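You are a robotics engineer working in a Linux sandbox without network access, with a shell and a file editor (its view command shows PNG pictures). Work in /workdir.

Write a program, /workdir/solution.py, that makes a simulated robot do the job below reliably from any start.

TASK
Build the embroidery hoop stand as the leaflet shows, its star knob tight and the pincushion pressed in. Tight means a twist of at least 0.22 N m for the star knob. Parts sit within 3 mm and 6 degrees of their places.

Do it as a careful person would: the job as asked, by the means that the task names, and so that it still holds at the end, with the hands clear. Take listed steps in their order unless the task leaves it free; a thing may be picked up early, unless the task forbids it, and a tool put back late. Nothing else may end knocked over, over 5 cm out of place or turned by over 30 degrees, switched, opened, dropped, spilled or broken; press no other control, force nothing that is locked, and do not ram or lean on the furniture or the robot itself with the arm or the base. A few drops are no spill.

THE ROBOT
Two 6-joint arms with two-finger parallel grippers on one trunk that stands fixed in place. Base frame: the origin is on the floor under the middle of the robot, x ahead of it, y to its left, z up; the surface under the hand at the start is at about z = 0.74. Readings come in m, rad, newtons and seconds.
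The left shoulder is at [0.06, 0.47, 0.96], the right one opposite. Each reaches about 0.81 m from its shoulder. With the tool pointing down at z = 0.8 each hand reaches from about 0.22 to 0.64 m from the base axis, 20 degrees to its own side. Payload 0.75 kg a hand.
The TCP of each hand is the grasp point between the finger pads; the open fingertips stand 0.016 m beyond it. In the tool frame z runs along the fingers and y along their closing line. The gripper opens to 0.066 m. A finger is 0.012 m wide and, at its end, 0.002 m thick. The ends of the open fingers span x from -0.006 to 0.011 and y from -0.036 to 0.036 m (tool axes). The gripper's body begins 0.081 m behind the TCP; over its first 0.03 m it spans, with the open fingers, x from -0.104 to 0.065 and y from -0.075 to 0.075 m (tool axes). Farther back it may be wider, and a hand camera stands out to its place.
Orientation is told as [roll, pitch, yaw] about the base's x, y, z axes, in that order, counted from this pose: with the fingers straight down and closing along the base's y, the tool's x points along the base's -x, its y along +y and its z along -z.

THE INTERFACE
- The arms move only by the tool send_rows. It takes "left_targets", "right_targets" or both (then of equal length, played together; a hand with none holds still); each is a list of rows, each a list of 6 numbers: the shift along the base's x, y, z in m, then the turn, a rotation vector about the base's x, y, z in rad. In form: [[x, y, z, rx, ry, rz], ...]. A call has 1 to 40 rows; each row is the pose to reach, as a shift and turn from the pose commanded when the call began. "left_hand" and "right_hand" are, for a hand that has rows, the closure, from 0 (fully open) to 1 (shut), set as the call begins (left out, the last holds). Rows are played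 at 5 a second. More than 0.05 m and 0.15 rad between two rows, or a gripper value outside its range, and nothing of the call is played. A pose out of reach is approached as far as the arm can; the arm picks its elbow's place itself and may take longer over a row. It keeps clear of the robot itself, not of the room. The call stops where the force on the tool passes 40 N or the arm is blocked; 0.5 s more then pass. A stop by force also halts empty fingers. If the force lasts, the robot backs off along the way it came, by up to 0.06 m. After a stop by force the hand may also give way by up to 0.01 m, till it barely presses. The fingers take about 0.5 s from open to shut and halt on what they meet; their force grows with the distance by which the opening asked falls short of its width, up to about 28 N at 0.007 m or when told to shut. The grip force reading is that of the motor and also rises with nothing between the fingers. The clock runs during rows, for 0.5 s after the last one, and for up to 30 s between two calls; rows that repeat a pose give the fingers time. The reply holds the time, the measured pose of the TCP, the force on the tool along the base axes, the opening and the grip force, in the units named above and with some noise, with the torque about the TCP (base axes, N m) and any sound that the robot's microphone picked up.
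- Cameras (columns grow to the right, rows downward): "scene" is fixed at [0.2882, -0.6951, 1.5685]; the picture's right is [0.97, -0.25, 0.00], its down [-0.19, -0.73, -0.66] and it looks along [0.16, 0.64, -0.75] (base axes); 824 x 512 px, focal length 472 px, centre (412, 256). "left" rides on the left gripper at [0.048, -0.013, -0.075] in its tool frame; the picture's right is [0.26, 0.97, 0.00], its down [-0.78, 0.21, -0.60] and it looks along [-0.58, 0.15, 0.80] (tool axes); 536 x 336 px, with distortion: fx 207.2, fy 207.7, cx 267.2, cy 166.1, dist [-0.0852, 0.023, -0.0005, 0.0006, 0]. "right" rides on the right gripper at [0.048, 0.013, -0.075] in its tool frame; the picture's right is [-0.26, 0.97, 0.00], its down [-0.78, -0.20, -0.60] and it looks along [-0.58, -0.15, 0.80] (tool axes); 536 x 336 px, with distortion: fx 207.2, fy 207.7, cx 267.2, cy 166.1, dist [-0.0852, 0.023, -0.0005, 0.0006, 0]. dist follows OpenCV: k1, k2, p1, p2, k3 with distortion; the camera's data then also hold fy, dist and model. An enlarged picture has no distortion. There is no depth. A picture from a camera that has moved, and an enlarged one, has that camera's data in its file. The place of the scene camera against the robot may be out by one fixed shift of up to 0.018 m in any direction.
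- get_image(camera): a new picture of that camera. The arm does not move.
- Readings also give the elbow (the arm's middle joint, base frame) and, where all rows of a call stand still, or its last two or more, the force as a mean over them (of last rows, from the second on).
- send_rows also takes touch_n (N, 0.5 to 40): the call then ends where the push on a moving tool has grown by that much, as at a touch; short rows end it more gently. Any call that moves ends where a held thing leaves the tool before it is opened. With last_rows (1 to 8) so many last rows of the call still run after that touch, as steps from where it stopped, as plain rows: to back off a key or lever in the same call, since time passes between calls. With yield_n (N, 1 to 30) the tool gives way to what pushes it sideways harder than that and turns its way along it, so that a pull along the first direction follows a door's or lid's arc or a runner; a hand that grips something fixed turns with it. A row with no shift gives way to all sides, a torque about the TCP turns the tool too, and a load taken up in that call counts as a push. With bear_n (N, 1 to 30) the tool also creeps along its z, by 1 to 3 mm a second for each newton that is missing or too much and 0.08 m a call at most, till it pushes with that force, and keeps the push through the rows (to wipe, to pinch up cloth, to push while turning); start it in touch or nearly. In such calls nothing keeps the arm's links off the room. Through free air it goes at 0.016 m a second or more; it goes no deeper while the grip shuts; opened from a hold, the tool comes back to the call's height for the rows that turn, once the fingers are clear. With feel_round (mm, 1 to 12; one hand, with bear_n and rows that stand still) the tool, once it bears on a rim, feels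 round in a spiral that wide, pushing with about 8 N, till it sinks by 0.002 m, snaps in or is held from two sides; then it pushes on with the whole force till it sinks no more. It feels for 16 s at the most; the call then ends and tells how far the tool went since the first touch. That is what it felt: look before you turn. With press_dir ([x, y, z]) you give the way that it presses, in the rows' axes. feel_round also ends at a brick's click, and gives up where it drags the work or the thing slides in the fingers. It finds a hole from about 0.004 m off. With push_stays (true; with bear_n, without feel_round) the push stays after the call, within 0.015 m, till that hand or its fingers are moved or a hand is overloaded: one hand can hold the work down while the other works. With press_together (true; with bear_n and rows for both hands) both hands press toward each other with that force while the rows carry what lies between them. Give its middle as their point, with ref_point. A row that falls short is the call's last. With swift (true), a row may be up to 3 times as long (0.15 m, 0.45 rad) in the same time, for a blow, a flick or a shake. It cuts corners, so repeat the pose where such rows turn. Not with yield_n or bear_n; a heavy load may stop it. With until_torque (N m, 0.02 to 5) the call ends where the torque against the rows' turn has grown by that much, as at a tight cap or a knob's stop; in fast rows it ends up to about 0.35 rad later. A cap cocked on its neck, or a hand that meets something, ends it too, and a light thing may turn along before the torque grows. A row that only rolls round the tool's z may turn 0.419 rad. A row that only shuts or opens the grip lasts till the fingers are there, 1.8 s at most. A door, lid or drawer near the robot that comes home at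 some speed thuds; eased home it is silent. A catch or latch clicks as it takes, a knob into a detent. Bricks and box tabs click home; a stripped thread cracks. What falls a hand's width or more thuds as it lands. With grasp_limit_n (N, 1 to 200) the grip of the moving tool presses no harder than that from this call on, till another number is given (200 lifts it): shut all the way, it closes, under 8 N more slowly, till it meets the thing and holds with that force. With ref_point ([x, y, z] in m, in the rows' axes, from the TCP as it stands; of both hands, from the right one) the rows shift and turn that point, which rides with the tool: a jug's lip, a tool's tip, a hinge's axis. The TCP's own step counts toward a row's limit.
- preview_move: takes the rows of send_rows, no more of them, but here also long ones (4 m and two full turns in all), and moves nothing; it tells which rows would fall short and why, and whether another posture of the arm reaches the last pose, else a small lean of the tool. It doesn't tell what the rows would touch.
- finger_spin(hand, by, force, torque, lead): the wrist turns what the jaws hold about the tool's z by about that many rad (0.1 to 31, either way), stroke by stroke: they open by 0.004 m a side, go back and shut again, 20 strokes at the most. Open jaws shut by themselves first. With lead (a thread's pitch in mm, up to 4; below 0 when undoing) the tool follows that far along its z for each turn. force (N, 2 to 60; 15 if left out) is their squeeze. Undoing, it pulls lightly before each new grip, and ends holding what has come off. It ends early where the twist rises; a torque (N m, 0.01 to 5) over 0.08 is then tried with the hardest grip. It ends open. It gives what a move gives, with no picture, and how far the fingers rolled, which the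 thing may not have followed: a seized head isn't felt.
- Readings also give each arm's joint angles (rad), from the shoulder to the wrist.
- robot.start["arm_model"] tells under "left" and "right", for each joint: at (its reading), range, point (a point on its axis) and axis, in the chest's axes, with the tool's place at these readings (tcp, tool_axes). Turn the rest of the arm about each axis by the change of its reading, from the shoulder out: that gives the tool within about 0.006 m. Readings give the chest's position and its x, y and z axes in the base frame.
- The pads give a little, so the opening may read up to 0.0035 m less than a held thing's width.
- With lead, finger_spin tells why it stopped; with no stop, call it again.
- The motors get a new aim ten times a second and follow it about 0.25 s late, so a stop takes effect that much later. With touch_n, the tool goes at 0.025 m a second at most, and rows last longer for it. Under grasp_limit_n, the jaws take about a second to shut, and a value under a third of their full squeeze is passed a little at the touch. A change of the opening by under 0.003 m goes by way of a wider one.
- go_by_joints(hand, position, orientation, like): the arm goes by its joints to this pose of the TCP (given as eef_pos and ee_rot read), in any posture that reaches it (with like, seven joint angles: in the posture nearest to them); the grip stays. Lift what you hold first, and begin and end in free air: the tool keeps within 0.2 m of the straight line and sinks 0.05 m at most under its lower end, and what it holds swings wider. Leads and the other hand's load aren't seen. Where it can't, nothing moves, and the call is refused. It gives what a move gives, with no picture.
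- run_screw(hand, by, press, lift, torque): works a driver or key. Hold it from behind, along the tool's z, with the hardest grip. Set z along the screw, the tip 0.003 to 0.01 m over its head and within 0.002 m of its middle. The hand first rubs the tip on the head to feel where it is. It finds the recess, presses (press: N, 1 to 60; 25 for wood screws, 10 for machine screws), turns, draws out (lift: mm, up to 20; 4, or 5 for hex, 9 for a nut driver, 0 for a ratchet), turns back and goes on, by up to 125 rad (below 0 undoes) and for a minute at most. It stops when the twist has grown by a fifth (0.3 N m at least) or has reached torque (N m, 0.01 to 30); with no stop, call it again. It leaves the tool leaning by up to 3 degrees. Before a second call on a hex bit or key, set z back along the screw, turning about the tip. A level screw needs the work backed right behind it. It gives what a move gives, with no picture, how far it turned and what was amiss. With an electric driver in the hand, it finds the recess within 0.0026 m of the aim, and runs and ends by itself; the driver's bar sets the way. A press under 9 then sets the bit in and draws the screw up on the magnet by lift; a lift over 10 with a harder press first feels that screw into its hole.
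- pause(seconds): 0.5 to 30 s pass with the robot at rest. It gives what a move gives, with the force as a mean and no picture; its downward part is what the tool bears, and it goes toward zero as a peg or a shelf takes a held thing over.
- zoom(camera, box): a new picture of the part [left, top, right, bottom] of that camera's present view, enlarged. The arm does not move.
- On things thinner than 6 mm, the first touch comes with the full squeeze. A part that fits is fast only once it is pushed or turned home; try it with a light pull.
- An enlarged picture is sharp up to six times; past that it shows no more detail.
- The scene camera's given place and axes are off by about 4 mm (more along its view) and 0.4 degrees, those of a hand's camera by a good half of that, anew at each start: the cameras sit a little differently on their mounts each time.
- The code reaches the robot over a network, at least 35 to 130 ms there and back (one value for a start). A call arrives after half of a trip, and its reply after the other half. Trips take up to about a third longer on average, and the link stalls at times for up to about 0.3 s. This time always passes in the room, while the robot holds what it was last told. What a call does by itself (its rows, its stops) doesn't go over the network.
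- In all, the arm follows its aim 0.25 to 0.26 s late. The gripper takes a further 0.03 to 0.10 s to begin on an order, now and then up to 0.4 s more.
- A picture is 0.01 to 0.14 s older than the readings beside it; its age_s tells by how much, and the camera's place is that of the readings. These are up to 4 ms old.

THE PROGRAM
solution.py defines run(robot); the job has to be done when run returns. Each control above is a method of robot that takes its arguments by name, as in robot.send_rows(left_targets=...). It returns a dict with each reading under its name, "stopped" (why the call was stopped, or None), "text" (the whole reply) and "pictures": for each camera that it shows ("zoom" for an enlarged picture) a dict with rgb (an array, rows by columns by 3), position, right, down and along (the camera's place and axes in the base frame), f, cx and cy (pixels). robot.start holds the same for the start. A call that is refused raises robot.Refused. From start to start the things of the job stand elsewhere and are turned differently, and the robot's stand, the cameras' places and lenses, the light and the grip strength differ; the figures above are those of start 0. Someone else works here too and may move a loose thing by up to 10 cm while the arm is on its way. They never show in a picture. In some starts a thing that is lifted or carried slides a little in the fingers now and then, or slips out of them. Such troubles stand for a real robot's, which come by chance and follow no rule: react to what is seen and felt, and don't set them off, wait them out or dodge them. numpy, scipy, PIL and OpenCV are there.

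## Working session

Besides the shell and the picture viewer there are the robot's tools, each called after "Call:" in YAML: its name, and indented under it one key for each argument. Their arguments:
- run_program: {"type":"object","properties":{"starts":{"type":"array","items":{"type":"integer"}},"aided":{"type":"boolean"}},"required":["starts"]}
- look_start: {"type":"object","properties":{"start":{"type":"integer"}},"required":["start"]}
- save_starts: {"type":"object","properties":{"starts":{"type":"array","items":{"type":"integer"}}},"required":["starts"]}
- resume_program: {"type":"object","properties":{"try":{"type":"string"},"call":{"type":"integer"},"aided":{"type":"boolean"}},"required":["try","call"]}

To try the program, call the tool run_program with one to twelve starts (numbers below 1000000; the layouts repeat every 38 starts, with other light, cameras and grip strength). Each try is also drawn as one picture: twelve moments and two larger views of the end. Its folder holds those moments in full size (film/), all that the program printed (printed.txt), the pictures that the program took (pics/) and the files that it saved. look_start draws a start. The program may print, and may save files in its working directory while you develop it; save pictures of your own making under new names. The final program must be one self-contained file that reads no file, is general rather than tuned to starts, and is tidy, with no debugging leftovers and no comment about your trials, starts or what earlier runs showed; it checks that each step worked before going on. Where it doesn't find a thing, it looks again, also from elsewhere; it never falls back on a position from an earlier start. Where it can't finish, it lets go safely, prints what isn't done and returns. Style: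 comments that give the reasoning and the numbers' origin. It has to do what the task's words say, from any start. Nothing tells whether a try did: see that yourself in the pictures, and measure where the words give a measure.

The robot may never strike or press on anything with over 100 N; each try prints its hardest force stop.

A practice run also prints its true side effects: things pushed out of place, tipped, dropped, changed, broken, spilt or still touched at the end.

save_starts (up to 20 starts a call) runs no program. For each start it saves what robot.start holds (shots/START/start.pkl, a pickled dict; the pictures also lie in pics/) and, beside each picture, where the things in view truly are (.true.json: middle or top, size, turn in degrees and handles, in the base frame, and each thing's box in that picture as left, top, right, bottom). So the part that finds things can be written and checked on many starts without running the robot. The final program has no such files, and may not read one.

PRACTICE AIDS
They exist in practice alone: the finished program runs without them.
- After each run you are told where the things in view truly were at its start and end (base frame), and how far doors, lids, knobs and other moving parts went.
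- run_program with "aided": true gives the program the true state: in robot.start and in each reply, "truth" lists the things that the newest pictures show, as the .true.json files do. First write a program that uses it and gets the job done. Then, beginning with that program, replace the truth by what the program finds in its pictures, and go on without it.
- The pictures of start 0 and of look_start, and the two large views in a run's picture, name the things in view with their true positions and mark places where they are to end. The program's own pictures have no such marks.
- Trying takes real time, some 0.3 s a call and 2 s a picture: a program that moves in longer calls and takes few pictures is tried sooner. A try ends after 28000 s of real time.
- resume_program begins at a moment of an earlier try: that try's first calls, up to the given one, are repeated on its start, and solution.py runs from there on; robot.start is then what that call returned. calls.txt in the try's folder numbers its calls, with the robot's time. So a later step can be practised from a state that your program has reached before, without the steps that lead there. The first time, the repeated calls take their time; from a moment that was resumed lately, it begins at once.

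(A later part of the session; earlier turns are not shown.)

```bash
cd /workdir; cat src/k_job.py
```

```text
# ---------------------------------------------------------------- the job

LEGS = ["first leg", "second leg", "third leg", "fourth leg"]
STEPS = ["spool", "pincushion", "pincushion pressed", "column", "dark arm", "pale arm", "washer", "knob",
         "knob tight", *LEGS, "inner hoop", "outer hoop"]  # in the leaflet's order
PATIENCE = 24  # moves and recoveries for one step; clearing the way for the base can take a dozen
EFFORTS = (1, 1.4, 1.7)  # for pressing again; at 20 N each, they stay under the arm's stop at 40 N
TIGHT = 0.45  # N m: the 0.22 asked for, and the 0.2 at most that the wrist reads while turning freely


class LegTops(Seat):
    """The inner hoop's seat, which goes by how the four legs stand."""

    def __init__(self, base, legs):
        super().__init__(base, 0, [10])
        self.legs = legs

    @property
    def T(self):
        tops = np.array([carry(leg.T, EZ * 92 * MM) for leg in self.legs])
        spokes = (tops - tops.mean(0)) @ [1, 1j, 0]
        return upright(tops.mean(0) - EZ * 10 * MM, np.angle((spokes ** 4).sum()) / 4)


class Builder(Handler):
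    """The steps of the leaflet."""

    def __init__(self, robot):
        super().__init__(robot)
        self.done = {}  # the part of each step that has been seen to be done
        self.attempts = collections.Counter()
        self.base = self.berth = None

    @property
    def undone(self):
        return [step for step in STEPS if step not in self.done]

    def the(self, name):
        return self.all(name)[0]

    def seat(self, name):
        base, inner = self.base, self.the("inner hoop")
        return {
            "spool": Seat(base, (*PIN, 24), [30]),
            "pincushion": Seat(base, (*SOCKET, 14.7), [9.3], slack=5),
            "column": Seat(base, (*POST, 24), [67, 49]),
            "dark arm": Seat(base, (*POST, 60), [31, 13]),
            "pale arm": Seat(self.the("dark arm"), 0, [24, 14, 7], np.pi / 2),
            "washer": Seat(base, (*POST, 74), [17.2]),
            "knob": Seat(base, (*POST, 86.8), [4.4]),  # where its thread meets the stud's
            "knob tight": Seat(base, (*POST, 79.4)),
            "inner hoop": LegTops(base, self.all("leg")),
            # Its clamp goes to the base's long side by the pincushion.
            "outer hoop": Seat(inner, (0, 0, 3), [14], yaw_of(base.T) - yaw_of(inner.T), short=9),
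        }[name]

    def next_leg(self):
        """The free hole farthest from the hand that brings the legs, so that none stands in its way, and a leg for it."""
        placed = [self.done[step] for step in LEGS if step in self.done]
        legs = [leg for leg in self.all("leg") if leg not in placed]
        holes = [Seat(self.the(arm), (x, 0, 3), [TENONS["leg"]])
                 for arm in ("dark arm", "pale arm") for x in (LEG_CIRCLE, -LEG_CIRCLE)]
        holes = [hole for hole in holes if all(length(self.offset(leg, hole)[:3]) > 20 * MM for leg in placed)]
        board = self.holes[0][0]
        shoulder = min((hand.shoulder for hand in self.hands), key=lambda at: length(at - board.centre))
        hole = max(holes, key=lambda hole: length(hole.T[:3, 3] - shoulder))
        begun = [leg for leg in legs if leg.parent not in (None, board)]
        return min(begun or legs, key=lambda leg: self.plan(leg, hole).cost), hole

    def fit(self, step):
        """One move of a part towards its seat; the step is done if it is then seen to sit there."""
        part, seat = self.next_leg() if step in LEGS else (self.the(step), self.seat(step))
        self.attempts[step] += 1
        if not self.seated(part, seat):
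            self.carry_out(part, self.plan(part, seat, REGRIP_COST * self.attempts[step]))
        if self.seated(part, seat):
            if part.name != "leg":  # only the legs can lean
                level = upright(seat.T[:3, 3], yaw_of(part.T))
                part.attach(seat.parent, shifted(level, (part.centre - carry(level, part.shape.centre)) * [1, 1, 0]))
            part.attach(seat.parent)
            self.done[step] = part

    def seated(self, part, seat):
        """Pins, posts and rims centre a part to a millimetre once it is down, so height and turn are what count."""
        home = nearest_alike(part, seat.T, part.T)
        shift, turned = part.centre - carry(home, part.shape.centre), twist_between(home, part.T)[3:]
        return (part.parent not in self.hands and length(shift[:2]) < 4.5 * MM and -10 * MM < shift[2] < seat.slack
                and length(turned[:2]) * part.shape.high[0] < 2.5 * MM and abs(turned[2]) < 4.5 * DEG)

    def secure(self, step, part, action):
        """One effort to make a part fast on its seat."""
        if self.attempts[step] == len(EFFORTS):
            raise Lost(f"the {part.name} does not come fast")
        if action(part, EFFORTS[self.attempts[step]]):
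            self.done[step] = part
        else:
            self.attempts[step] += 1

    def press_in(self, cushion, effort):
        """Press the pincushion down, then pull by 7 mm: if it is fast, the base comes along."""
        move, seat = self.plan_hold(cushion), self.seat("pincushion")
        hand = move.hand
        #D log('== press', effort, move.cost, hand.name, 'tilt %.0f' % (tilt_of(move.grip.hold @ pose(DOWN)) / DEG), 'call', self.robot.calls, 't', self.robot.t)
        self.pinch(cushion, move)
        home, resting = hand.T, hand.q
        self.spot(hand, self.joint_points(cushion, seat, 0))
        hand.push(20 * effort)
        cushion.attach(hand, hand.T @ inverse(home) @ cushion.T)
        try:
            hand.line(shifted(home, 7 * MM * EZ), 3 * MM)
            #D log('     pulled', (hand.T - home)[:3, 3] / MM, hand.reply[hand.name + '_wrist_force'])
            gap = self.watch(cushion, seat, wide=True, play=spread(1.5, 1, 0.7, 2))[2]
        finally:
            #D log('     base', tilt_of(self.base.T) / DEG, (self.base.T[2, 3] - TABLE_Z) / MM)
            cushion.attach(self.base, seat.T)
            self.settle(self.base)
            hand.drive([hand.q, resting])
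        self.let_go(hand, cushion)
        return gap < 2 * MM

    def screw_down(self, hand, force):
        """Turn the knob stroke by stroke until it withstands the wrist. Its thread takes 6.3 turns; allow for 9."""
        for _ in range(22):
            if hand.q[5] > STROKE - 0.2:
                hand.drive([hand.q])
                hand.set_jaws(SPINNING.width + 14 * MM)
                hand.drive(np.linspace(hand.q, hand.q - (STROKE + hand.q[5]) * ROLL, 4)[1:])
                hand.set_jaws(0)
                if hand.width < SPINNING.width - 8 * MM:
                    raise Trouble("the knob is gone from between the fingers")
            stopped = hand.twist(min(STROKE - hand.q[5], 2.85), force, until_torque=0.3)
            #D log('     twist', stopped, 'q6 %.0f' % (hand.q[5] / MM), 'tq %.0f' % (hand.torque() * 100), 'F', hand.reply[hand.name + '_wrist_force'], (hand.T - self.the('knob').T)[:3, 3] / MM, 'w %.1f' % (hand.width / MM), 't', self.robot.t)
            # Friction can stop a stroke too, and the reading after a stop is no guide:
            # lean on the knob instead, with turns (rad) that are worth 0.6 to 1 N m.
            for lead in (0.03, 0.04, 0.05) if stopped or hand.torque() > 0.3 else ():
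                hand.twist(lead, force)
                #D log('       nip', 'q6 %.0f' % (hand.q[5] / MM), 'tq %.0f' % (hand.torque() * 100), hand.reply['stopped'])
                if hand.torque() > TIGHT:
                    return True
        return False

    def tighten(self, knob, effort):
        """Screw the knob down, and see that what stopped it is the washer."""
        move, seat = self.plan_spin(knob), self.seat("knob tight")
        hand = move.hand
        #D log('== tighten', effort, move.cost, hand.name, 'call', self.robot.calls, 't', self.robot.t)
        self.retire(self.other(hand))
        gripped = self.pinch(knob, move)
        tight = self.screw_down(hand, 8 * effort)
        hand.drive([hand.q])
        self.base.local = shifted(self.base.T, (hand.T - gripped)[:3, 3] * [1, 1, 0])  # it creeps with the strokes
        self.let_go(hand, knob)
        self.spot(hand, self.joint_points(knob, seat, 0))
        return self.check(hand, knob, seat, lying(3, 4))[2] < seat.slack and tight

    def drag(self, goal):
        """Slide the base to the goal, by its post or by the highest part on that."""
        base = self.base
        handle = next((self.done[step] for step in ("pale arm", "dark arm", "column") if step in self.done), base)
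        move = self.plan_hold(handle, goal @ inverse(base.T))
        hand = move.hand
        #D log('== drag', move.cost, hand.name, 'tilt %.0f' % (tilt_of(move.grip.hold @ pose(DOWN)) / DEG), 'call', self.robot.calls, 't', self.robot.t)
        if move.cost == np.inf:  # then build on where it stands, as far as that goes
            self.berth = base.points
            return
        self.pinch(handle, move)
        held, lag = inverse(hand.T) @ base.T, np.zeros(3)
        self.subject = base
        for _ in range(4):  # its friction holds the soft arm back by a centimetre
            hand.line(shifted(goal @ inverse(held), lag), 6 * MM)
            base.local = hand.T @ held
            self.settle(base)
            short = (goal - base.T)[:3, 3]
            #D log('   dragged', twist_between(goal, base.T) / spread(1, 1), hand.reply[hand.name + '_wrist_force'])
            if length(short) < 4 * MM:
                break
            lag += 0.7 * short
        self.berth = carry(goal, base.shape.points)
        self.let_go(hand, base)
        self.glance(hand, handle)

    def fetch_base(self):
        """One move towards having the base within reach: take a part out of its way, or drag it there."""
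        path, crowded = self.plan_slide(self.base, "knob tight" in self.undone)
        if length(path[-1].points - self.base.points).max() < 4 * MM:
            self.berth = self.base.points
            return
        for part in [hand.held for hand in self.hands if hand.held] + crowded:
            # The leaflet shows these two in one picture, so they may go on at once.
            if part.name in ("spool", "pincushion") and self.plan(part, self.seat(part.name), np.inf).cost < 6:
                return self.fit(part.name)
            move = self.plan_aside(part, path)
            if move.cost < np.inf or self.hemmed_in(part):
                return self.carry_out(part, move)
        self.drag(path[-1].T)

    def advance(self, step):
        if self.berth is None or length(self.base.points - self.berth).max() > 15 * MM:
            self.fetch_base()
        elif step == "pincushion pressed":
            self.secure(step, self.the("pincushion"), self.press_in)
        elif step == "knob tight":
            self.secure(step, self.the("knob"), self.tighten)
        else:
            self.fit(step)

    def build(self):
        """Work at the first step that is not done; one whose part has come off the stand is not done any more."""
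        self.base = self.subject = self.the("base")
        moves, trouble = collections.Counter(), None
        while self.undone:
            step = self.undone[0]
            moves[step] += 1
            if moves[step] > PATIENCE:
                raise Lost(f"the step '{step}' keeps failing")
            try:
                if trouble:
                    self.recover(trouble)
                else:
                    self.advance(step)
                trouble = None
            except Trouble as error:
                #D log('TROUBLE', error, 't', self.robot.t)
                trouble = trouble or error
            self.done = {step: part for step, part in self.done.items() if self.base in part.chain()}

    def stand_down(self):
        """Put down what is still held, and take the hands away."""
        for hand in self.hands:
            with contextlib.suppress(Trouble, Lost, self.robot.Refused):
                if hand.held and hand.holds():
                    self.carry_out(hand.held, self.plan_aside(hand.held, ()))
            with contextlib.suppress(Trouble, self.robot.Refused):
                hand.held = None
                hand.set_jaws(hand.width + 14 * MM)
                self.retire(hand)


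def run(robot):
    builder = Builder(robot)
    try:
        builder.take_stock()
        builder.build()
        print("The stand is built.")
    except (Trouble, Lost, robot.Refused) as error:
        print(f"Giving up, as {error}. Not done: {', '.join(builder.undone)}.")
    finally:
        builder.stand_down()
```

```bash
cd /workdir; cat src/i_plan.py
```

```text
# ---------------------------------------------------------------- choosing hands, grips and places

class Grip:
    """A way to hold a part: hold is the tool's pose in the part's frame."""

    def __init__(self, at, bearing, width, tilt, cost=0.0):
        """at (mm) is where the fingers pinch and how low their tips go."""
        R = tool_pose(0, bearing * DEG, tilt * DEG)[:3, :3]
        z, x0, x1, _, _ = FINGER[0]
        lowest = min(R[2] @ (x0, 0, z), R[2] @ (x1, 0, z))
        self.hold = pose(R, (at - np.r_[R[:2] @ ((x0 + x1) / 2, 0, z - 3), lowest]) * MM)
        self.width = width * MM
        self.cost = cost + (tilt / 30) ** 2  # leaning fingers bear on less of the part


def grips(name, sites, tilts=(*range(-80, 81, 10), -55, -45, 45, 55)):
    """The grips at sites (place, bearing, width, cost) in which the open gripper clears the part itself."""
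    found = [Grip(np.array(at), bearing, width, tilt, cost) for at, bearing, width, cost in sites for tilt in tilts]
    return [grip for grip in found
            if SHAPES[name].distance(carry(grip.hold, gripper_skin(round(grip.width / MM) + 10)[:, :3])).min() > 0]


def rim_sites(radius, angles, height, width):
    return [(radius * heading(a * DEG) + height * EZ, a + side, width, 0) for a in angles for side in (90, -90)]


# Beside the notch, where an arm is whole; farther out or less deep only if need be.
ARM_SITES = [((x, 0, z), bearing, 32, (x > 30) + (z > 2)) for x in (28, 42) for z in (2, 7) for bearing in (0, 180)]
GRIPS = {name: grips(name, *how) for name, how in {
    "base": [[((*POST, 30), a, 18 if a % 180 else 12, 0) for a in range(0, 360, 90)]],
    "spool": [[((0, 0, 18), 0, 25.5, 0)]],
    "pincushion": [[((0, 0, 16), 0, 39.5, 0)]],
    "column": [[((0, 0, 16), 0, 41.6, 0)]],
    "dark arm": [ARM_SITES],
    "pale arm": [ARM_SITES],
    "washer": [[((0, 0, 1.2), 0, 27.2, 0)]],
    "knob": [[((0, 0, 8), 0, 37, 0)]],
    "leg": [[((0, 0, 45), 0, 14, 0)]],
    "inner hoop": [rim_sites(72.5, (25, 45, 65), 5, 7), range(-40, 41, 10)],
    "outer hoop": [rim_sites(79.9, range(-60, 241, 15), 6, 6.2), range(-40, 41, 10)],
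}.items()}
# The one grip in which the wrist can spin the knob: upright, and on its axis.
SPINNING = min(GRIPS["knob"], key=lambda grip: grip.cost)
SPINNING.hold[:2, 3] = 0
# How many turns about its axis leave a part as it was; the others count as round.
FOLDS = {"base": 1, "dark arm": 2, "pale arm": 2, "inner hoop": 4, "outer hoop": 1}
REGRIP_COST = 4.0  # as much as leaning the fingers by 60 degrees
STROKE = 2.75  # rad each way, within the wrist's roll
UPRIGHT_REACH = 0.565  # from the shoulder: upper arm and forearm, less room for corrections

Carry = collections.namedtuple("Carry", "cost hand grip pick put seat")


class Seat(Body):
    """Where a part is to go (mm).

    gates are the heights above that at which it meets a tip or a rim. short is
    the height at which the fingers have to let go, and slack how high it may
    come to rest.
    """

    def __init__(self, on, at, gates=(), yaw=0.0, short=0, slack=2):
        super().__init__("seat", local=upright(np.multiply(at, MM), yaw), parent=on)
        self.gates, self.short, self.slack = np.multiply(gates, MM), short * MM, slack * MM
        self.headroom = max(self.gates, default=0) - self.short + 10 * MM


def alike(part, T):
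    """The poses that cannot be told from T."""
    n = FOLDS.get(part.name, 24)
    return np.array([T @ upright(0, 2 * np.pi * k / n) for k in range(n)])


def nearest_alike(part, T, near):
    step = 2 * np.pi / FOLDS.get(part.name, 1e6)
    M = T[:3, :3].T @ near[:3, :3]
    return T @ upright(0, step * round(np.arctan2(M[1, 0] - M[0, 1], M[0, 0] + M[1, 1]) / step))


def way_out(tools):
    """The direction nearest to upward in which open fingers slide off a part."""
    closing = tools[..., :3, 1]
    return unit(EZ - closing * closing[..., 2:])


def gaps(shape, poses, other):
    """The distance of the shape, at each of a stack of poses, from another body."""
    relative, small, large = inverse(other.T) @ poses, shape, other.shape
    if small.radius > large.radius:
        relative, small, large = np.linalg.inv(relative), large, small
    return large.distance(carry(relative, small.few).reshape(-1, 3)).reshape(-1, len(small.few)).min(1)


class Planner(Finder):
    """Works out which hand takes a thing, how, and by way of which places."""

    def rate(self, hand, tools, width, obstacles):
        """The cost of going to each of the tool poses with the jaws this far open, and away again."""
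        out, skin = way_out(tools), gripper_skin(round(width / MM))
        cost = hand.strain(tools) + 0.5 * hand.strain(shifted(tools, 15 * MM * out)) \
            + np.where(np.abs(tools[:, 2, 1]) < 0.55, 6 * tools[:, 2, 1] ** 2, np.inf)
        for lift in (0, 0.02, 0.05, 0.09):
            live = np.flatnonzero(cost < np.inf)
            if not len(live) or not obstacles:
                break
            above = hand.raised(shifted(tools[live], min(lift, 0.05) * out[live]), max(lift - 0.05, 0))
            room = self.clearance(above, skin, obstacles)
            cost[live] += np.where(room > 0, 0.5 * np.exp(-np.abs(room) / (4 * MM)), np.inf)
            if lift == 0:  # better where the jaws can also open wide
                cost[live] += self.clearance(above, gripper_skin(round(width / MM) + 12), obstacles) < 0
        return cost

    def options(self, part, seat=None, roughly=False):
        """For each hand and grip, the cost and the best tool pose with the part on the seat, or where it is.

        Roughly, only the arms' reach is looked at.
        """
        T, headroom = (shifted(seat.T, seat.short * EZ), seat.headroom) if seat else (part.T, 0)
        kit, obstacles = GRIPS[part.name], [] if roughly else self.standing(part)
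        tools = alike(part, T)[None] @ np.array([grip.hold for grip in kit])[:, None]
        flat = tools.reshape(-1, 4, 4)
        cost = np.array([self.rate(hand, flat, kit[-1].width + 10 * MM, obstacles) + 0.5 * hand.strain(shifted(flat, headroom * EZ))
                         for hand in self.hands]).reshape(2, len(kit), -1)
        if seat is None and part.parent in self.hands:
            cost[:] = np.inf
            cost[self.hands.index(part.parent), kit.index(part.parent.grip)] = 0
        return cost.min(2), tools[np.arange(len(kit)), cost.argmin(2)]

    def best_carry(self, part, source, target, seat):
        """The best hand and grip that two sets of options share."""
        kit = GRIPS[part.name]
        cost = source[0] + target[0] + [grip.cost for grip in kit]
        h, g = np.unravel_index(cost.argmin(), cost.shape)
        return Carry(cost[h, g], self.hands[h], kit[g], source[1][h, g], target[1][h, g], seat)

    def on_table(self, P):
        """How far points lie within the part of the table that is known to be there and clear."""
        known = np.vstack([board.points for board in self.all("board")])
        x, y = P[..., 0], P[..., 1]
        return np.min([x - self.brink[0] - self.brink[1] * y, known[:, 0].max() - x,
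                       y - known[:, 1].min() + 0.05, known[:, 1].max() + 0.05 - y], 0)

    def rests(self, part, avoid=()):
        """Free places where the part can be set down: a leg needs a hole, the others level ground."""
        others = self.standing(part) + list(avoid)
        if part.name == "leg":
            seats = [Seat(on, at, [TENONS["leg"]]) for on, at in self.holes]
            return [seat for seat in seats if all(length(leg.T[:3, 3] - seat.T[:3, 3]) > 10 * MM for leg in self.all("leg"))]
        places = grid(np.linspace(0.25, 0.62, 24), np.linspace(-0.55, 0.55, 68), [TABLE_Z] * (3 if part.name in FOLDS else 1))
        yaws = np.random.default_rng(0).integers(8, size=len(places)) * 45 * DEG + yaw_of(self.all("board")[0].T)
        spots = np.array(list(map(upright, places, yaws)))
        core = carry(spots, part.shape.few * [0.75, 0.75, 0] + 10 * MM * EZ)  # the rest may overhang
        free = self.on_table(core).min(1) > 10 * MM
        for body in sorted(others, key=lambda body: body.name not in SLABS):
            upon = (body.distance(core.reshape(-1, 3)).reshape(len(spots), -1).max(1) < -5 * MM) \
                & (body.name in SLABS and body not in avoid)
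            spots[upon, 2, 3] += SLABS.get(body.name, 0) * MM
            free &= upon | (gaps(part.shape, spots, body) > 14 * MM)
        return [Seat(None, T[:3, 3] / MM, yaw=yaw_of(T)) for T in spots[free]]

    def cheapest(self, rests, move_to, best):
        """The best of the moves to the rests, looking closely only at those that are roughly good."""
        for move in sorted((move_to(rest, True) for rest in rests), key=lambda move: move.cost)[:150]:
            if move.cost + 0.5 < best.cost:
                best = min(best, move_to(move.seat, False), key=lambda move: move.cost)
        return best

    def plan(self, part, seat, regrip_cost=REGRIP_COST):
        """The first carry of the cheapest way to the seat, if need be by way of a resting place."""
        source, target = self.options(part), self.options(part, seat)
        direct = self.best_carry(part, source, target, seat)

        def by_way_of(rest, roughly):
            between = self.options(part, rest, roughly)
            first = self.best_carry(part, source, between, rest)
            return first._replace(cost=first.cost + regrip_cost + self.best_carry(part, between, target, seat).cost)

        if direct.cost <= regrip_cost + source[0].min() + target[0].min():
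            return direct
        return self.cheapest(self.rests(part), by_way_of, direct)

    def plan_aside(self, part, avoid):
        """The carry to a resting place clear of the bodies to avoid, and near the middle, where both hands reach."""
        source = self.options(part)

        def aside(rest, roughly):
            move = self.best_carry(part, source, self.options(part, rest, roughly), rest)
            return move._replace(cost=move.cost + 10 * abs(rest.T[1, 3]))

        return self.cheapest(self.rests(part, avoid), aside, Carry(np.inf, *[None] * 5))

    def plan_slide(self, base, for_spinning):
        """The base's way to where its post is within reach, and the parts that lie in that way.

        The knob can only be spun by a hand that stands upright over the post.
        Beyond that, the less either hand has to lean its fingers, the better.
        """
        moves = grid(np.arange(-0.2, 0.011, 0.01), np.arange(-0.1, 0.101, 0.005), [0], [0], [0], np.arange(-28, 29, 14) * DEG)
        post = base.T @ pose(at=np.r_[POST, 0] * MM)
        reach = np.array([length((post[:3, 3] + moves[:, :3] - hand.root)[:, :2]) for hand in self.hands])
        cost = for_spinning * 1000 * np.maximum(reach - UPRIGHT_REACH, 0).min(0) \
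            + 200 * (np.maximum(reach - 0.54, 0) ** 2).sum(0) + length(moves * [10, 10, 0, 0, 0, 3]) + (length(moves) > MM)
        ways = np.array([[nudged(post, k * move) for move in moves] for k in (0.35, 0.7, 1)]) @ inverse(post) @ base.T
        cost[self.on_table(carry(ways[-1], base.shape.few)).min(1) < min(self.on_table(base.points).min() - MM, 5 * MM)] = np.inf
        crowded = {}
        for body in self.standing(base):
            wanted = {"board": 8, "dark arm": 25, "pale arm": 25}.get(body.name, 14) * MM  # for fingers to get at it
            wanted = min(wanted, gaps(base.shape, base.T[None], body)[0] - MM)
            crowded[body] = np.min([gaps(base.shape, stage, body) for stage in ways], 0) < wanted
            cost[crowded[body]] += REGRIP_COST if body.name in GRIPS else np.inf
        best = cost.argmin()
        #D log('slide', moves[best], 'cost %.1f' % cost[best], 'reach', reach[:, best], [b.name for b in crowded if crowded[b][best]])
        return [Body("base", base.shape, T) for T in (base.T, *ways[:, best])], [body for body in crowded if crowded[body][best]]

    def plan_spin(self, knob):
        """The upright grip on the knob, with the wrist wound back for a stroke."""
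        tools = alike(knob, upright(knob.T[:3, 3])) @ SPINNING.hold
        hand = min(self.hands, key=lambda hand: hand.strain(tools).min())
        tool = tools[np.abs(hand.joints_for(tools)[:, 5] + STROKE).argmin()]
        return Carry(hand.strain(tools).min(), hand, SPINNING, tool, tool, None)

    def plan_hold(self, handle, motion=np.eye(4)):
        """How to hold the base by its post, or by a part on it, all through a motion."""
        kit = GRIPS[handle.name]
        tools = (alike(handle, handle.T)[:, None] @ np.array([grip.hold for grip in kit])).reshape(-1, 4, 4)
        cost = np.array([self.rate(hand, tools, kit[-1].width + 10 * MM, self.standing(handle)) + hand.strain(motion @ tools)
                         for hand in self.hands]) + np.resize([grip.cost for grip in kit], len(tools))
        h, i = np.unravel_index(cost.argmin(), cost.shape)
        return Carry(cost[h, i], self.hands[h], kit[i % len(kit)], tools[i], motion @ tools[i], None)

    def hemmed_in(self, part):
        """Round parts can be taken from any side, but a cross arm may lie too close along a board."""
        return part.name.endswith("arm") and self.options(part)[0].min() > 4

    def plan_shove(self, arm):
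        """The hand, the tool pose and the shift that draw a cross arm into the open, by shut fingertips in its slot."""
        shifts, others = grid(*[np.arange(-0.05, 0.051, 0.0025)] * 2, [0]), self.standing(arm)
        spots = shifted(upright((*arm.centre[:2], TABLE_Z), yaw_of(arm.T)), shifts)
        room = np.min([gaps(arm.shape, spots, body) for body in others] + [self.on_table(spots[:, :3, 3])], 0)
        goal = spots[np.argmax(np.minimum(room, 22 * MM) - 0.1 * length(shifts))]
        depth = (8 if arm.name == "pale arm" else 2) * MM  # 5 to 6 mm into the slot
        start, end = carry(arm.T, (depth + 4 * MM) * EZ) - 4 * MM * EZ, carry(goal, depth * EZ)
        along = yaw_of(arm.T) / DEG + 90 * (arm.name == "pale arm")  # the tips only fit along the slot's long side
        pokes = [Grip(0, along + side + skew, 0, tilt, abs(skew) / 20)
                 for side in (0, 180) for skew in (-25, 0, 25) for tilt in (-30, -15, 0, 15, 30, 45)]
        holds = np.array([poke.hold for poke in pokes])
        cost = np.array([sum(self.rate(hand, shifted(holds, at), 0, others) for at in (start, end)) for hand in self.hands]) \
            + [2 * poke.cost for poke in pokes]
        if cost.min() == np.inf:
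            raise Lost(f"no hand gets at the {arm.name}")
        h, i = np.unravel_index(cost.argmin(), cost.shape)
        return self.hands[h], shifted(holds[i], start), end - start
```

```bash
cd /workdir; cat src/e_hand.py src/f_cell.py
```

```text
# ---------------------------------------------------------------- one arm

class Trouble(Exception):
    """A step did not go as meant; the text says how."""


class Moved(Trouble):
    """A thing is not where it was."""

    def __init__(self, body):
        super().__init__(f"the {body.name} is not where it was")
        self.body = body


class Lost(Exception):
    """The job cannot go on; the text says why."""


OPEN = 0.066
TIPS = 16 * MM * EZ  # in the tool's axes
DOWN = np.diag([-1.0, 1, -1])  # the tool's axes at a reading of no turn
SIGHT = unit(np.array([-0.3, 0, 1]))  # a hand camera's line of sight just clear of the fingertips, in tool axes
UPPER_ARM, FOREARM, WRIST = 0.30585, 0.3, 0.1997  # from arm_model
# Joints here are: waist, lean of the upper arm, bend of the elbow, and the wrist's
# roll, pitch and roll. The limits are arm_model's, less room for corrections; the
# pitch keeps clear of zero, where the two rolls would fall in line.
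LOWEST = np.array([-2.0, -1.0, 0.39, -2.6, 0.17, -2.95])
HIGHEST = np.array([2.0, 1.405, 2.6, 2.6, 2.12, 2.95])
# Friction makes a moving joint trail its aim by this much (rad, from steps each way).
BAND = np.array([5.5, 12, 8.5, 2, 1.5, 5]) * 1e-3
STIFFNESS = np.array([150, 330, 300, 60, 140, 21])  # N m/rad, from the joints' give under pressing
ELBOW_CRANK = 0.1955  # rad between the upper arm and the line from shoulder to elbow, from arm_model
SHOULDER, ROLL = np.eye(6)[[1, 5]]
FINE = [1, 3, 4, 5]  # see approach()


def tool_pose(at, bearing, tilt=0.0):
    """The fingers down, then swung by tilt towards the bearing, with the camera on the near side."""
    return pose(turn(EZ * bearing) @ turn(-EY * tilt) @ DOWN, at)


class Hand(Body):
    """An arm with its gripper and camera. Its pose is the best guess of where the tool truly is."""

    def __init__(self, robot, side, pair):
        super().__init__(side, PALM, margin=3 * MM)
        self.robot, self.pair = robot, pair
        start = robot.start
        self.shoulder = np.add(start["chest position"], start["arm_model"][side]["point"][1])
        self.fingers = [(k, Body("finger", shape, parent=self, margin=(0.7 + i) * MM))
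                        for k, shapes in FINGER_PIECES.items() for i, shape in enumerate(shapes)]
        self.tips = [body for k, body in self.fingers if body.shape is FINGER_PIECES[k][0]]
        self.held = self.grip = None
        self.errors, self.doubt = np.zeros(22), np.eye(22)  # see flaws()
        self.drift = np.eye(4)  # what the last look showed beyond those errors
        self.command = None
        self.note(start)
        self.told_mount = inverse(self.T) @ camera_pose(start["pictures"][side])
        self.camera = Body(side, local=self.told_mount, parent=self)

    @property
    def pieces(self):
        return [self] + [body for _, body in self.fingers]

    # Kinematics.

    def joints(self, T):
        """The joint angles for one tool pose or a stack of them, elbow up."""
        wrist = T[..., :3, 3] - WRIST * T[..., :3, 2] - self.shoulder
        waist = np.arctan2(wrist[..., 1], wrist[..., 0])
        bend = np.arccos(np.clip((length(wrist) ** 2 - UPPER_ARM ** 2 - FOREARM ** 2)
                                 / (2 * UPPER_ARM * FOREARM), -1, 1))
        lean = np.arctan2(length(wrist[..., :2]), wrist[..., 2]) \
            - np.arctan2(FOREARM * np.sin(bend), UPPER_ARM + FOREARM * np.cos(bend))
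        forearm = Rotation.from_euler("ZY", np.stack([waist, lean + bend], -1)).as_matrix()
        M = forearm.swapaxes(-1, -2) @ T[..., :3, :3]
        return np.stack([waist, lean, bend, np.arctan2(M[..., 1, 2], M[..., 0, 2]),
                         np.arccos(np.clip(M[..., 2, 2], -1, 1)), np.arctan2(M[..., 2, 1], -M[..., 2, 0])], -1)

    def links(self, q):
        """The places of shoulder, elbow and wrist."""
        elbow = self.shoulder + UPPER_ARM * (np.sin(q[1]) * heading(q[0]) + np.cos(q[1]) * EZ)
        return self.shoulder, elbow, elbow + FOREARM * (np.sin(q[1] + q[2]) * heading(q[0]) + np.cos(q[1] + q[2]) * EZ)

    def tool(self, q):
        R = turn(EZ * q[0]) @ turn(EY * (q[1] + q[2])) @ turn(EZ * q[3]) @ turn(EY * q[4]) @ turn(EZ * q[5])
        return pose(R, self.links(q)[2] + WRIST * R[:, 2])

    def jacobian(self, q, pivot=(0, 0, 0)):
        """How each joint shifts and turns a point given in the tool's axes."""
        T = [self.tool(q + 1e-5 * step) @ pose(at=pivot) for step in np.eye(7)[:, :6]]
        return np.array([twist_between(T[6], moved) for moved in T[:6]]).T * 1e5

    def strain(self, T):
        """A cost that grows towards the joints' limits and is infinite beyond them."""
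        q = self.joints_for(T)
        room = np.minimum(q - LOWEST, HIGHEST - q)
        cost = np.maximum(1 - room / [0.3, 0.12, 0.45, 0.6, 0.38, 0.2], 0) ** 2 @ [1, 2, 2, 1, 2, 2]
        return np.where(room.min(-1) > 0, cost, np.inf)

    def raised(self, T, by):
        """Tool poses lifted by so much, and drawn in as far as the reach demands."""
        T = shifted(T, by * EZ)
        for _ in range(6):
            q = self.joints_for(T)
            excess = (UPPER_ARM + FOREARM) * (np.cos(q[..., 2] / 2) - np.cos(LOWEST[2] / 2))
            if excess.max() < 0.5 * MM:
                break
            T[..., :3, 3] -= heading(q[..., 0]) * np.maximum(excess, 0)[..., None]
        return T

    def viewing(self, target, bearing, tilt, distance):
        """The tool pose whose camera has the target in plain sight at this distance."""
        R = tool_pose(0, bearing, tilt)[:3, :3]
        return pose(R, target - R @ (self.camera.local[:3, 3] + distance * SIGHT))

    # From the readings to the true pose.

    def flaws(self, q, errors):
        """The stand's pose, the joints' misreadings at q, and the tool's seat on the wrist.

        The 22 errors count in their typical sizes. A joint misreads by its zero
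        and by its give under the weight that it bears.
        """
        _, lean, bend, roll, pitch, _ = np.moveaxis(q, -1, 0)
        out, up = np.sin(lean + bend), np.cos(lean + bend)
        give = errors[17:] * DEG
        misreading = errors[:6] * 2 * DEG + np.stack([
            0 * out, give[0] * np.sin(lean) + give[1] * out, give[2] * out,
            give[3] * out * np.sin(roll) * np.sin(pitch),
            give[4] * (up * np.sin(pitch) + out * np.cos(roll) * np.cos(pitch)), 0 * out], -1)
        stand = nudged(pose(at=self.shoulder), np.r_[errors[6:11], 0] * spread(14, 0.5, 0, 8)) @ pose(at=-self.shoulder)
        return stand, misreading, nudged(np.eye(4), errors[11:17] * spread(4, 1))

    @property
    def root(self):
        """Where the shoulder truly is."""
        return carry(self.flaws(self.q, self.errors)[0], self.shoulder)

    def truly(self, q, errors):
        stand, misreading, seat = self.flaws(q, errors)
        return stand @ self.tool(q + misreading) @ seat

    def joints_for(self, T):
        """The joints' readings at which the tool truly is at T (or at each of a stack)."""
        stand, _, seat = self.flaws(self.q, self.errors)
        q = self.joints(inverse(stand) @ T @ inverse(seat @ self.drift))
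        return q - self.flaws(q - self.flaws(q, self.errors)[1], self.errors)[1]

    def effects(self, q):
        T = self.truly(q, self.errors)
        return np.array([twist_between(T, self.truly(q, self.errors + step)) for step in np.eye(22) / 100]).T * 100

    def learn(self, q, seen, covariance):
        """One Kalman step on the errors; what they leave unexplained is about 0.7 mm and 0.2 degrees."""
        A = self.effects(q)
        gain = self.doubt @ A.T @ np.linalg.inv(A @ self.doubt @ A.T + covariance + np.diag(spread(0.7, 0.2) ** 2))
        self.errors = self.errors + gain @ twist_between(self.truly(q, self.errors), seen)
        self.doubt = self.doubt - gain @ A @ self.doubt

    def uncertainty(self, q):
        A = self.effects(q)
        return np.sqrt(np.diag(A @ self.doubt @ A.T) + spread(1.2, 0.35) ** 2)

    def pose_at(self, q):
        return self.truly(q, self.errors) @ self.drift

    def stand_at(self, q):
        self.q, self.local = q, self.pose_at(q)

    def place_at(self, read):
        """Angles are read in steps of 0.1 degree and places in steps of 0.1 mm: take both together."""
        steps = spread(0.1, 0.1)
        A = np.vstack([self.jacobian(self.angles) / steps[:, None], np.eye(6) / steps[3]])
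        lack = np.r_[twist_between(self.tool(self.angles), read) / steps, np.zeros(6)]
        self.stand_at(self.angles + np.linalg.lstsq(A, lack, rcond=None)[0])

    def believe(self):
        """Keep the pose that a fit has just given this hand."""
        self.drift = inverse(self.truly(self.q, self.errors)) @ self.local

    def note(self, reply):
        self.reply = reply
        self.width = float(np.clip(reply[self.name + "_gripper_width"], 0, OPEN))
        for k, finger in self.fingers:
            finger.local = pose(at=EY * k * self.width / 2)
        waist, lean, _, bend, roll, pitch, spin = reply[self.name + "_joint angles"]
        k = -np.sign(self.shoulder[1])  # the left arm counts like a mirror image of the right
        self.angles = np.array([k * waist, lean + ELBOW_CRANK, bend - ELBOW_CRANK, k * roll, pitch, k * spin])
        axes = Rotation.from_euler("xyz", reply[self.name + "_ee_rot"]).as_matrix() @ DOWN
        self.place_at(pose(axes, reply[self.name + "_eef_pos"]))

    # Moving.

    def aim(self, q, way=0):
        """The command that brings the joints to q against friction, and against their sag (rad, from steps each way)."""
        return self.tool(q + BAND * way - [0, 0.0065 + 0.02 * np.sin(q[1]), 0.01, 0, 0, 0])

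    def anchor(self):
        """Rows count from the commanded pose, which is not told: command a known one, right here."""
        self.command = self.aim(self.q)
        try:
            self.note(self.robot.go_by_joints(
                hand=self.name, position=self.command[:3, 3].tolist(), like=self.reply[self.name + "_joint angles"],
                orientation=Rotation.from_matrix(self.command[:3, :3] @ DOWN).as_euler("xyz").tolist()))
        except self.robot.Refused:
            #D log('anchor refused', traceback.format_exc()[-200:])
            self.command = self.tool(self.q)  # which it is after most stops

    def send(self, commands, may_stop=False, **options):
        """Play the commands, and tell whether the robot stopped them, as it may if so allowed."""
        if self.command is None:
            self.anchor()
        rows, last = [], self.command
        for T in commands:
            twist = twist_between(last, T)
            n = int(max(length(twist[:3]) / 0.048, length(twist[3:]) / 0.145)) + 1
            rows += [nudged(last, twist * (i + 1) / n) for i in range(n)]
            last = T
        while rows:
            twists = (twist_between(self.command, T) for T in rows[:40])
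            batch = [twist.tolist() for twist in itertools.takewhile(lambda twist: length(twist[3:]) < 2.95, twists)]
            self.note(self.robot.send_rows(**{self.name + "_targets": batch}, **options))
            self.command, rows, stopped = rows[len(batch) - 1], rows[len(batch):], self.reply["stopped"]
            #D dump('sent', self.name, self.joints(self.command), self.q, self.angles, self.reply[self.name + '_wrist_force'], self.reply[self.name + '_torque'], self.reply['stopped'], options); told(self.reply) and log('   TOLD', told(self.reply))
            if stopped or "bear_n" in options:  # the robot then resets the commands of both arms
                for hand in self.pair:
                    hand.command = None
            if self.held and not self.holds():
                raise Trouble(f"the {self.held.name} has slipped out of the fingers")
            if stopped and not may_stop:
                raise Trouble(f"the {self.name} arm stopped: {stopped}")
            if stopped:
                return True
        return False

    def drive(self, path, **options):
        """Take the joints along the path and let them settle; then slacken their aims, or they would creep on."""
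        commands, last, way = [], self.q, 0
        for q in path:
            way = np.clip(way + (q - last) / 1e-3, -1, 1)
            commands.append(self.aim(q, way))
            last = q
        if last[2] < 0.1 or abs(last[5]) > 3.08:
            raise Trouble(f"the {self.name} arm does not reach there")
        self.send(commands + commands[-1:] * 2 + [self.aim(last)], **options)

    def follow(self, path, **options):
        self.drive(self.joints_for(np.array(path)), **options)

    def line(self, T, step=10 * MM, **options):
        """Move straight to T, by about step a row and slowest at the end."""
        twist = twist_between(self.T, T)
        n = int(max(length(twist[:3]), 0.15 * length(twist[3:])) / step) + 2
        self.follow([nudged(self.T, twist * (1 - left ** 1.3)) for left in np.linspace(1, 0, n + 1)[1:]], **options)

    def rise(self, by, step=10 * MM, **options):
        self.line(self.raised(self.T, by), step, **options)

    def by_wrist(self, q, pivot):
        """Joint angles that put the pivot where q does while waist and elbow stay as they are, and the lean that costs."""
        J, step = self.jacobian(q, pivot), self.q - q
        step[FINE] -= np.linalg.solve(J[[0, 1, 2, 5]][:, FINE], (J @ step)[[0, 1, 2, 5]])
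        return q + step, length((J @ step)[3:])

    def approach(self, T, pivot=(0, 0, 0), beyond=0.0, lift=5 * MM):
        """Come down on T from just above it, and go on beyond; the pivot (tool's axes) lands within about 0.6 mm.

        The big joints stick and then jump by millimetres, the wrist hardly does. So
        waist and elbow stay stuck, the wrist aims, and the shoulder alone goes down.
        """
        ideal = self.joints_for(T)
        up = SHOULDER / self.jacobian(ideal, pivot)[2, 1]
        for tries_left in (2, 1, 0):
            q, lean = self.by_wrist(ideal, pivot)
            clear = self.q + SHOULDER * min((q + lift * up - self.q)[1], 0)
            if lean < 0.8 * DEG or not tries_left:
                break
            if (self.T - T)[2, 3] < 1.5 * MM:
                self.drive([self.q + lift * up])
            self.line(self.pose_at(ideal + lift * up))
        #D log('       approach lean %.2f after %d' % (lean / DEG, 2 - tries_left))
        q = ideal + (q - ideal) * min(2 * DEG / lean, 1)
        top = (clear - q)[1] / up[1]
        self.drive([clear] + [q + height * up for height in (top, *np.linspace(top, -beyond, int((top + beyond) / (3 * MM)) + 2))])
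        return q - beyond * up

    def wriggle(self, q, pivot, radius):
        """Keep bearing down as at q, while the wrist rubs the pivot round in a spiral."""
        steer = np.linalg.inv(self.jacobian(q, pivot)[[0, 1, 5], 3:])
        sizes = np.interp(np.arange(15), [0, 10, 14], [0.3, 1, 0])
        self.drive([q] + [q + np.r_[0, 0, 0, steer @ (size * (radius * heading(1.1 * k) + 1.5 * DEG * np.sin(1.7 * k) * EZ))]
                          for k, size in enumerate(sizes)])

    def feel_round(self):
        self.send([self.aim(self.q)] * 2, may_stop=True, bear_n=4, feel_round=4, press_dir=[0, 0, -1])

    def pressing(self, force, roll=0.0):
        """The command that presses the fingers straight down; a mere shift would also push sideways."""
        give = -force * self.jacobian(self.q, TIPS)[2] / STIFFNESS
        return self.aim(self.q + give + roll * ROLL, np.clip(give / 2e-3, -1, 1))

    def push(self, force):
        self.send([self.pressing(force * min(k / 6, 1)) for k in range(1, 12)], may_stop=True)
        #D log('     push %d' % force, self.reply[self.name + '_wrist_force'], self.reply['stopped'], self.T[:3, 3] / MM)
        self.drive([self.q])

    def twist(self, by, force, **options):
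        """Turn clockwise while bearing down, so that the base grips the table."""
        rolls = np.linspace(0, by, int(by / 0.14) + 2)
        return self.send([self.pressing(force, roll) for roll in rolls], may_stop=True, **options)

    def torque(self):
        """What resists a clockwise turn, the wrist's own friction included."""
        return -self.tool(self.q)[:3, 2] @ self.reply[self.name + "_torque"]

    def holds(self):
        return self.width > self.grip.width / 4

    def set_jaws(self, width):
        self.send([self.aim(self.q)] * 2, **self.jaws(width))

    def jaws(self, width):
        """The option that opens the jaws so far as a move begins."""
        return {self.name + "_hand": float(np.clip(1 - width / OPEN, 0, 1))}


# ---------------------------------------------------------------- two arms among things

@functools.lru_cache(None)
def gripper_skin(width):
    """Points all over the gripper (opening in mm), each with the clearance that it needs."""
    inside = grid(*[np.arange(a + 3 * MM, b, 14 * MM) for a, b in zip(PALM.low, PALM.high)])
    depth = -PALM.distance(inside)
    points = np.vstack([shape.points + EY * k * width / 2 * MM for k in (1, -1) for shape in FINGER_PIECES[k]]
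                       + [PALM.points, inside[(depth > 0) & (depth < 14 * MM)]])
    size = np.select([points[:, 2:] > 0, points[:, 2:] > -40 * MM], [3 * MM, 7 * MM], 14 * MM)
    points = points[np.unique(np.c_[(points / size).round(), size], axis=0, return_index=True)[1]]
    z, x0, x1, _, y = FINGER[0]
    points = np.vstack([points, grid([x0, x1], [-width / 2 - y, width / 2 + y], [z]) * MM])
    return np.c_[points, np.interp(points[:, 2] / MM, [-80, -15, 14], [8, 2, 0.5]) * MM]


# Balls of about 45 mm radius that cover the gripper, for keeping the arms apart.
GRIPPER_BALLS = np.array([(0, 25, -15), (0, -25, -15), (10, 50, -85), (10, -50, -85), (35, 0, -85),
                          (-70, 0, -110), (0, 0, -140)]) * MM


class Cell:
    """The two hands, the fixed camera and the things whose places are known."""

    def __init__(self, robot):
        self.robot = robot
        self.hands = []
        self.hands += [Hand(robot, side, self.hands) for side in ("left", "right")]
        self.scene = Body("scene", local=camera_pose(robot.start["pictures"]["scene"]))
        self.things, self.no_go = [], []
        self.astray = []  # a thing that is being looked for and what it carries, where they last were

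    def other(self, hand):
        return self.hands[hand is self.hands[0]]

    @property
    def blockers(self):
        return self.things + self.hands[0].pieces + self.hands[1].pieces

    def snap(self, camera, points=None):
        """An enlarged picture that frames the points, or the camera's whole view."""
        lens = self.robot.start["pictures"][camera.name]
        size = np.array(lens["rgb"].shape[1::-1])
        middle, half = size / 2, size / 2
        if points is not None:
            Q = carry(inverse(camera.T), points)
            xy = Q[:, :2] / np.maximum(Q[:, 2:], 5 * MM)
            r2 = np.minimum((xy ** 2).sum(1, keepdims=True), 3)
            k1, k2 = lens.get("dist", (0, 0))[:2]
            uv = np.clip(lens["f"] * xy * (1 + k1 * r2 + k2 * r2 ** 2) + [lens["cx"], lens["cy"]], 0, size)
            half = size / 2 * np.clip(1.15 * (np.ptp(uv, axis=0) / size).max(), 1 / 6, 1)
            middle = np.clip((uv.min(0) + uv.max(0)) / 2, half, size - half)
        box = [int(round(v)) for v in (*(middle - half), *(middle + half))]
        return View(self.robot.zoom(camera=camera.name, box=box)["pictures"]["zoom"], camera)

    def keep(self, view):
        """Make the view independent of where the arms go next."""
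        for hand in self.hands:
            for piece in hand.pieces[view.camera is hand.camera:]:
                view.cover(piece.points)
            shoulder, elbow, wrist = hand.links(hand.q)
            limbs = [(shoulder - 0.2 * EZ, shoulder, 0.09), (shoulder, elbow, 0.055), (elbow, wrist, 0.045)]
            for a, b, radius in limbs if view.camera is not hand.camera else ():
                ball = radius * unit(grid(*[(-1, 0, 1)] * 3))
                view.cover(np.vstack([a + ball, b + ball]))
        if view.camera.parent:
            view.camera = Body(view.camera.name, local=view.camera.local, parent=Body("hand", local=view.camera.parent.T))
        return view

    def all(self, name):
        return [body for body in self.things if body.name == name]

    def family(self, root):
        """A thing, followed by all that it carries."""
        return [root] + [body for body in self.things if root in body.chain()[1:]]

    def standing(self, *but):
        """The things that no hand holds."""
        return [body for body in self.things if not set(body.chain()) & {*but, *self.hands}]

    def skin(self, hand):
        skin = gripper_skin(round(hand.width / MM))
        if hand.held is None:
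            return skin
        load = carry(hand.held.local, hand.held.shape.points[::2])
        return np.vstack([skin, np.c_[load, np.zeros(len(load))]])

    def clearance(self, tools, skin, bodies):
        """For each of a stack of tool poses, the room to spare round the skin (20 mm at most)."""
        P = carry(tools, skin[:, :3]).reshape(-1, 3)
        x, y, z = P.T.copy()
        room, least, most = z - TABLE_Z, P.min(0), P.max(0)
        for body in bodies + self.no_go + self.astray:
            points = body.points
            low, high = points.min(0) - 25 * MM, points.max(0) + 25 * MM
            if (low < most).all() and (high > least).all():
                near = np.flatnonzero((z < high[2]) & (x > low[0]) & (x < high[0]) & (y > low[1]) & (y < high[1]))
                room[near] = np.minimum(room[near], body.distance(P[near]))
        return np.minimum((room.reshape(len(tools), -1) - skin[:, 3]).min(1), 20 * MM)

    def balls(self, hand, T):
        shoulder, elbow, wrist = hand.links(hand.joints(T))
        balls = [np.linspace(shoulder, elbow, 7), np.linspace(elbow, wrist, 7), carry(T, GRIPPER_BALLS)]
        if hand.held:
            shape = hand.held.shape
            core = shape.centre + (shape.points[::12] - shape.centre) * max(1 - 35 * MM / shape.radius, 0)
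            balls.append(carry(T @ hand.held.local, core))
        return np.vstack(balls)

    def arms_apart(self, hand, T, other_T=None):
        other = self.other(hand)
        theirs = self.balls(other, other.T if other_T is None else other_T)
        return length(self.balls(hand, T)[:, None] - theirs).min() - 90 * MM

    def route(self, hand, T):
        """Poses that lead up, across above the tallest thing, and down to T."""
        skin = self.skin(hand)[:, :3]
        ceiling = max([TABLE_Z + 0.1] + [body.points[:, 2].max() for body in self.standing() + self.astray]) + 22 * MM

        def climb(tool):
            lack = max(ceiling - (skin @ tool[2, :3]).min() - tool[2, 3], 0)
            return [hand.raised(tool, lift) for lift in np.linspace(0, lack, int(np.ceil(lack / 0.03)) + 1)]

        up, down = climb(hand.T), climb(T)[::-1]
        a, b = hand.joints_for(up[-1]), hand.joints_for(down[0])
        # Rows may shift 0.05 m and turn 0.15 rad; the joints' shares can add up.
        swivel = 10 * length(twist_between(hand.tool(a), hand.tool(a + (b - a) / 10))[3:])
        n = int(max(np.abs(b - a)[:3].max() / 0.09, swivel / 0.13)) + 1
        return up[1:] + [climb(hand.truly(q, hand.errors))[-1] for q in np.linspace(a, b, n + 1)[1:-1]] + down

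    def travel(self, hand, T, **options):
        route = self.route(hand, T)
        if min(self.arms_apart(hand, tool) for tool in route) < min(20 * MM, self.arms_apart(hand, hand.T) - 5 * MM):
            self.retire(self.other(hand))
        self.fly(hand, route, **options)

    def fly(self, hand, route, **options):
        hand.drift = np.eye(4)
        hand.follow(route, **options)

    def retire(self, hand):
        """Draw the hand back towards its own shoulder, out of the other's way."""
        waist = np.clip(hand.q[0], -0.7, 0.7)
        T = tool_pose(hand.shoulder + 0.24 * heading(waist) + 0.03 * EZ, waist - np.clip(hand.q[5], -1, 1), 0.2)
        self.fly(hand, self.route(hand, T))

    def unblock_scene(self, hand, points):
        """Fold the arm up where it hides the fewest of the points from the fixed camera."""
        eye, out = self.scene.T[:3, 3], np.sign(hand.shoulder[1])
        sights = unit(points - eye)

        def cost(T):
            aside = length(np.cross((self.balls(hand, T) - eye)[:, None], sights)).min(0)
            return (aside < 55 * MM).mean() + 0.01 * abs(hand.joints(T)[0])

        self.travel(hand, min((hand.tool(np.array([out * waist, lean, 1.55 - lean, 0, 1.4, 0]))
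                               for waist in (0, 0.6, 1.2, 1.8) for lean in (-0.5, -0.2, 0.05)), key=cost))
```

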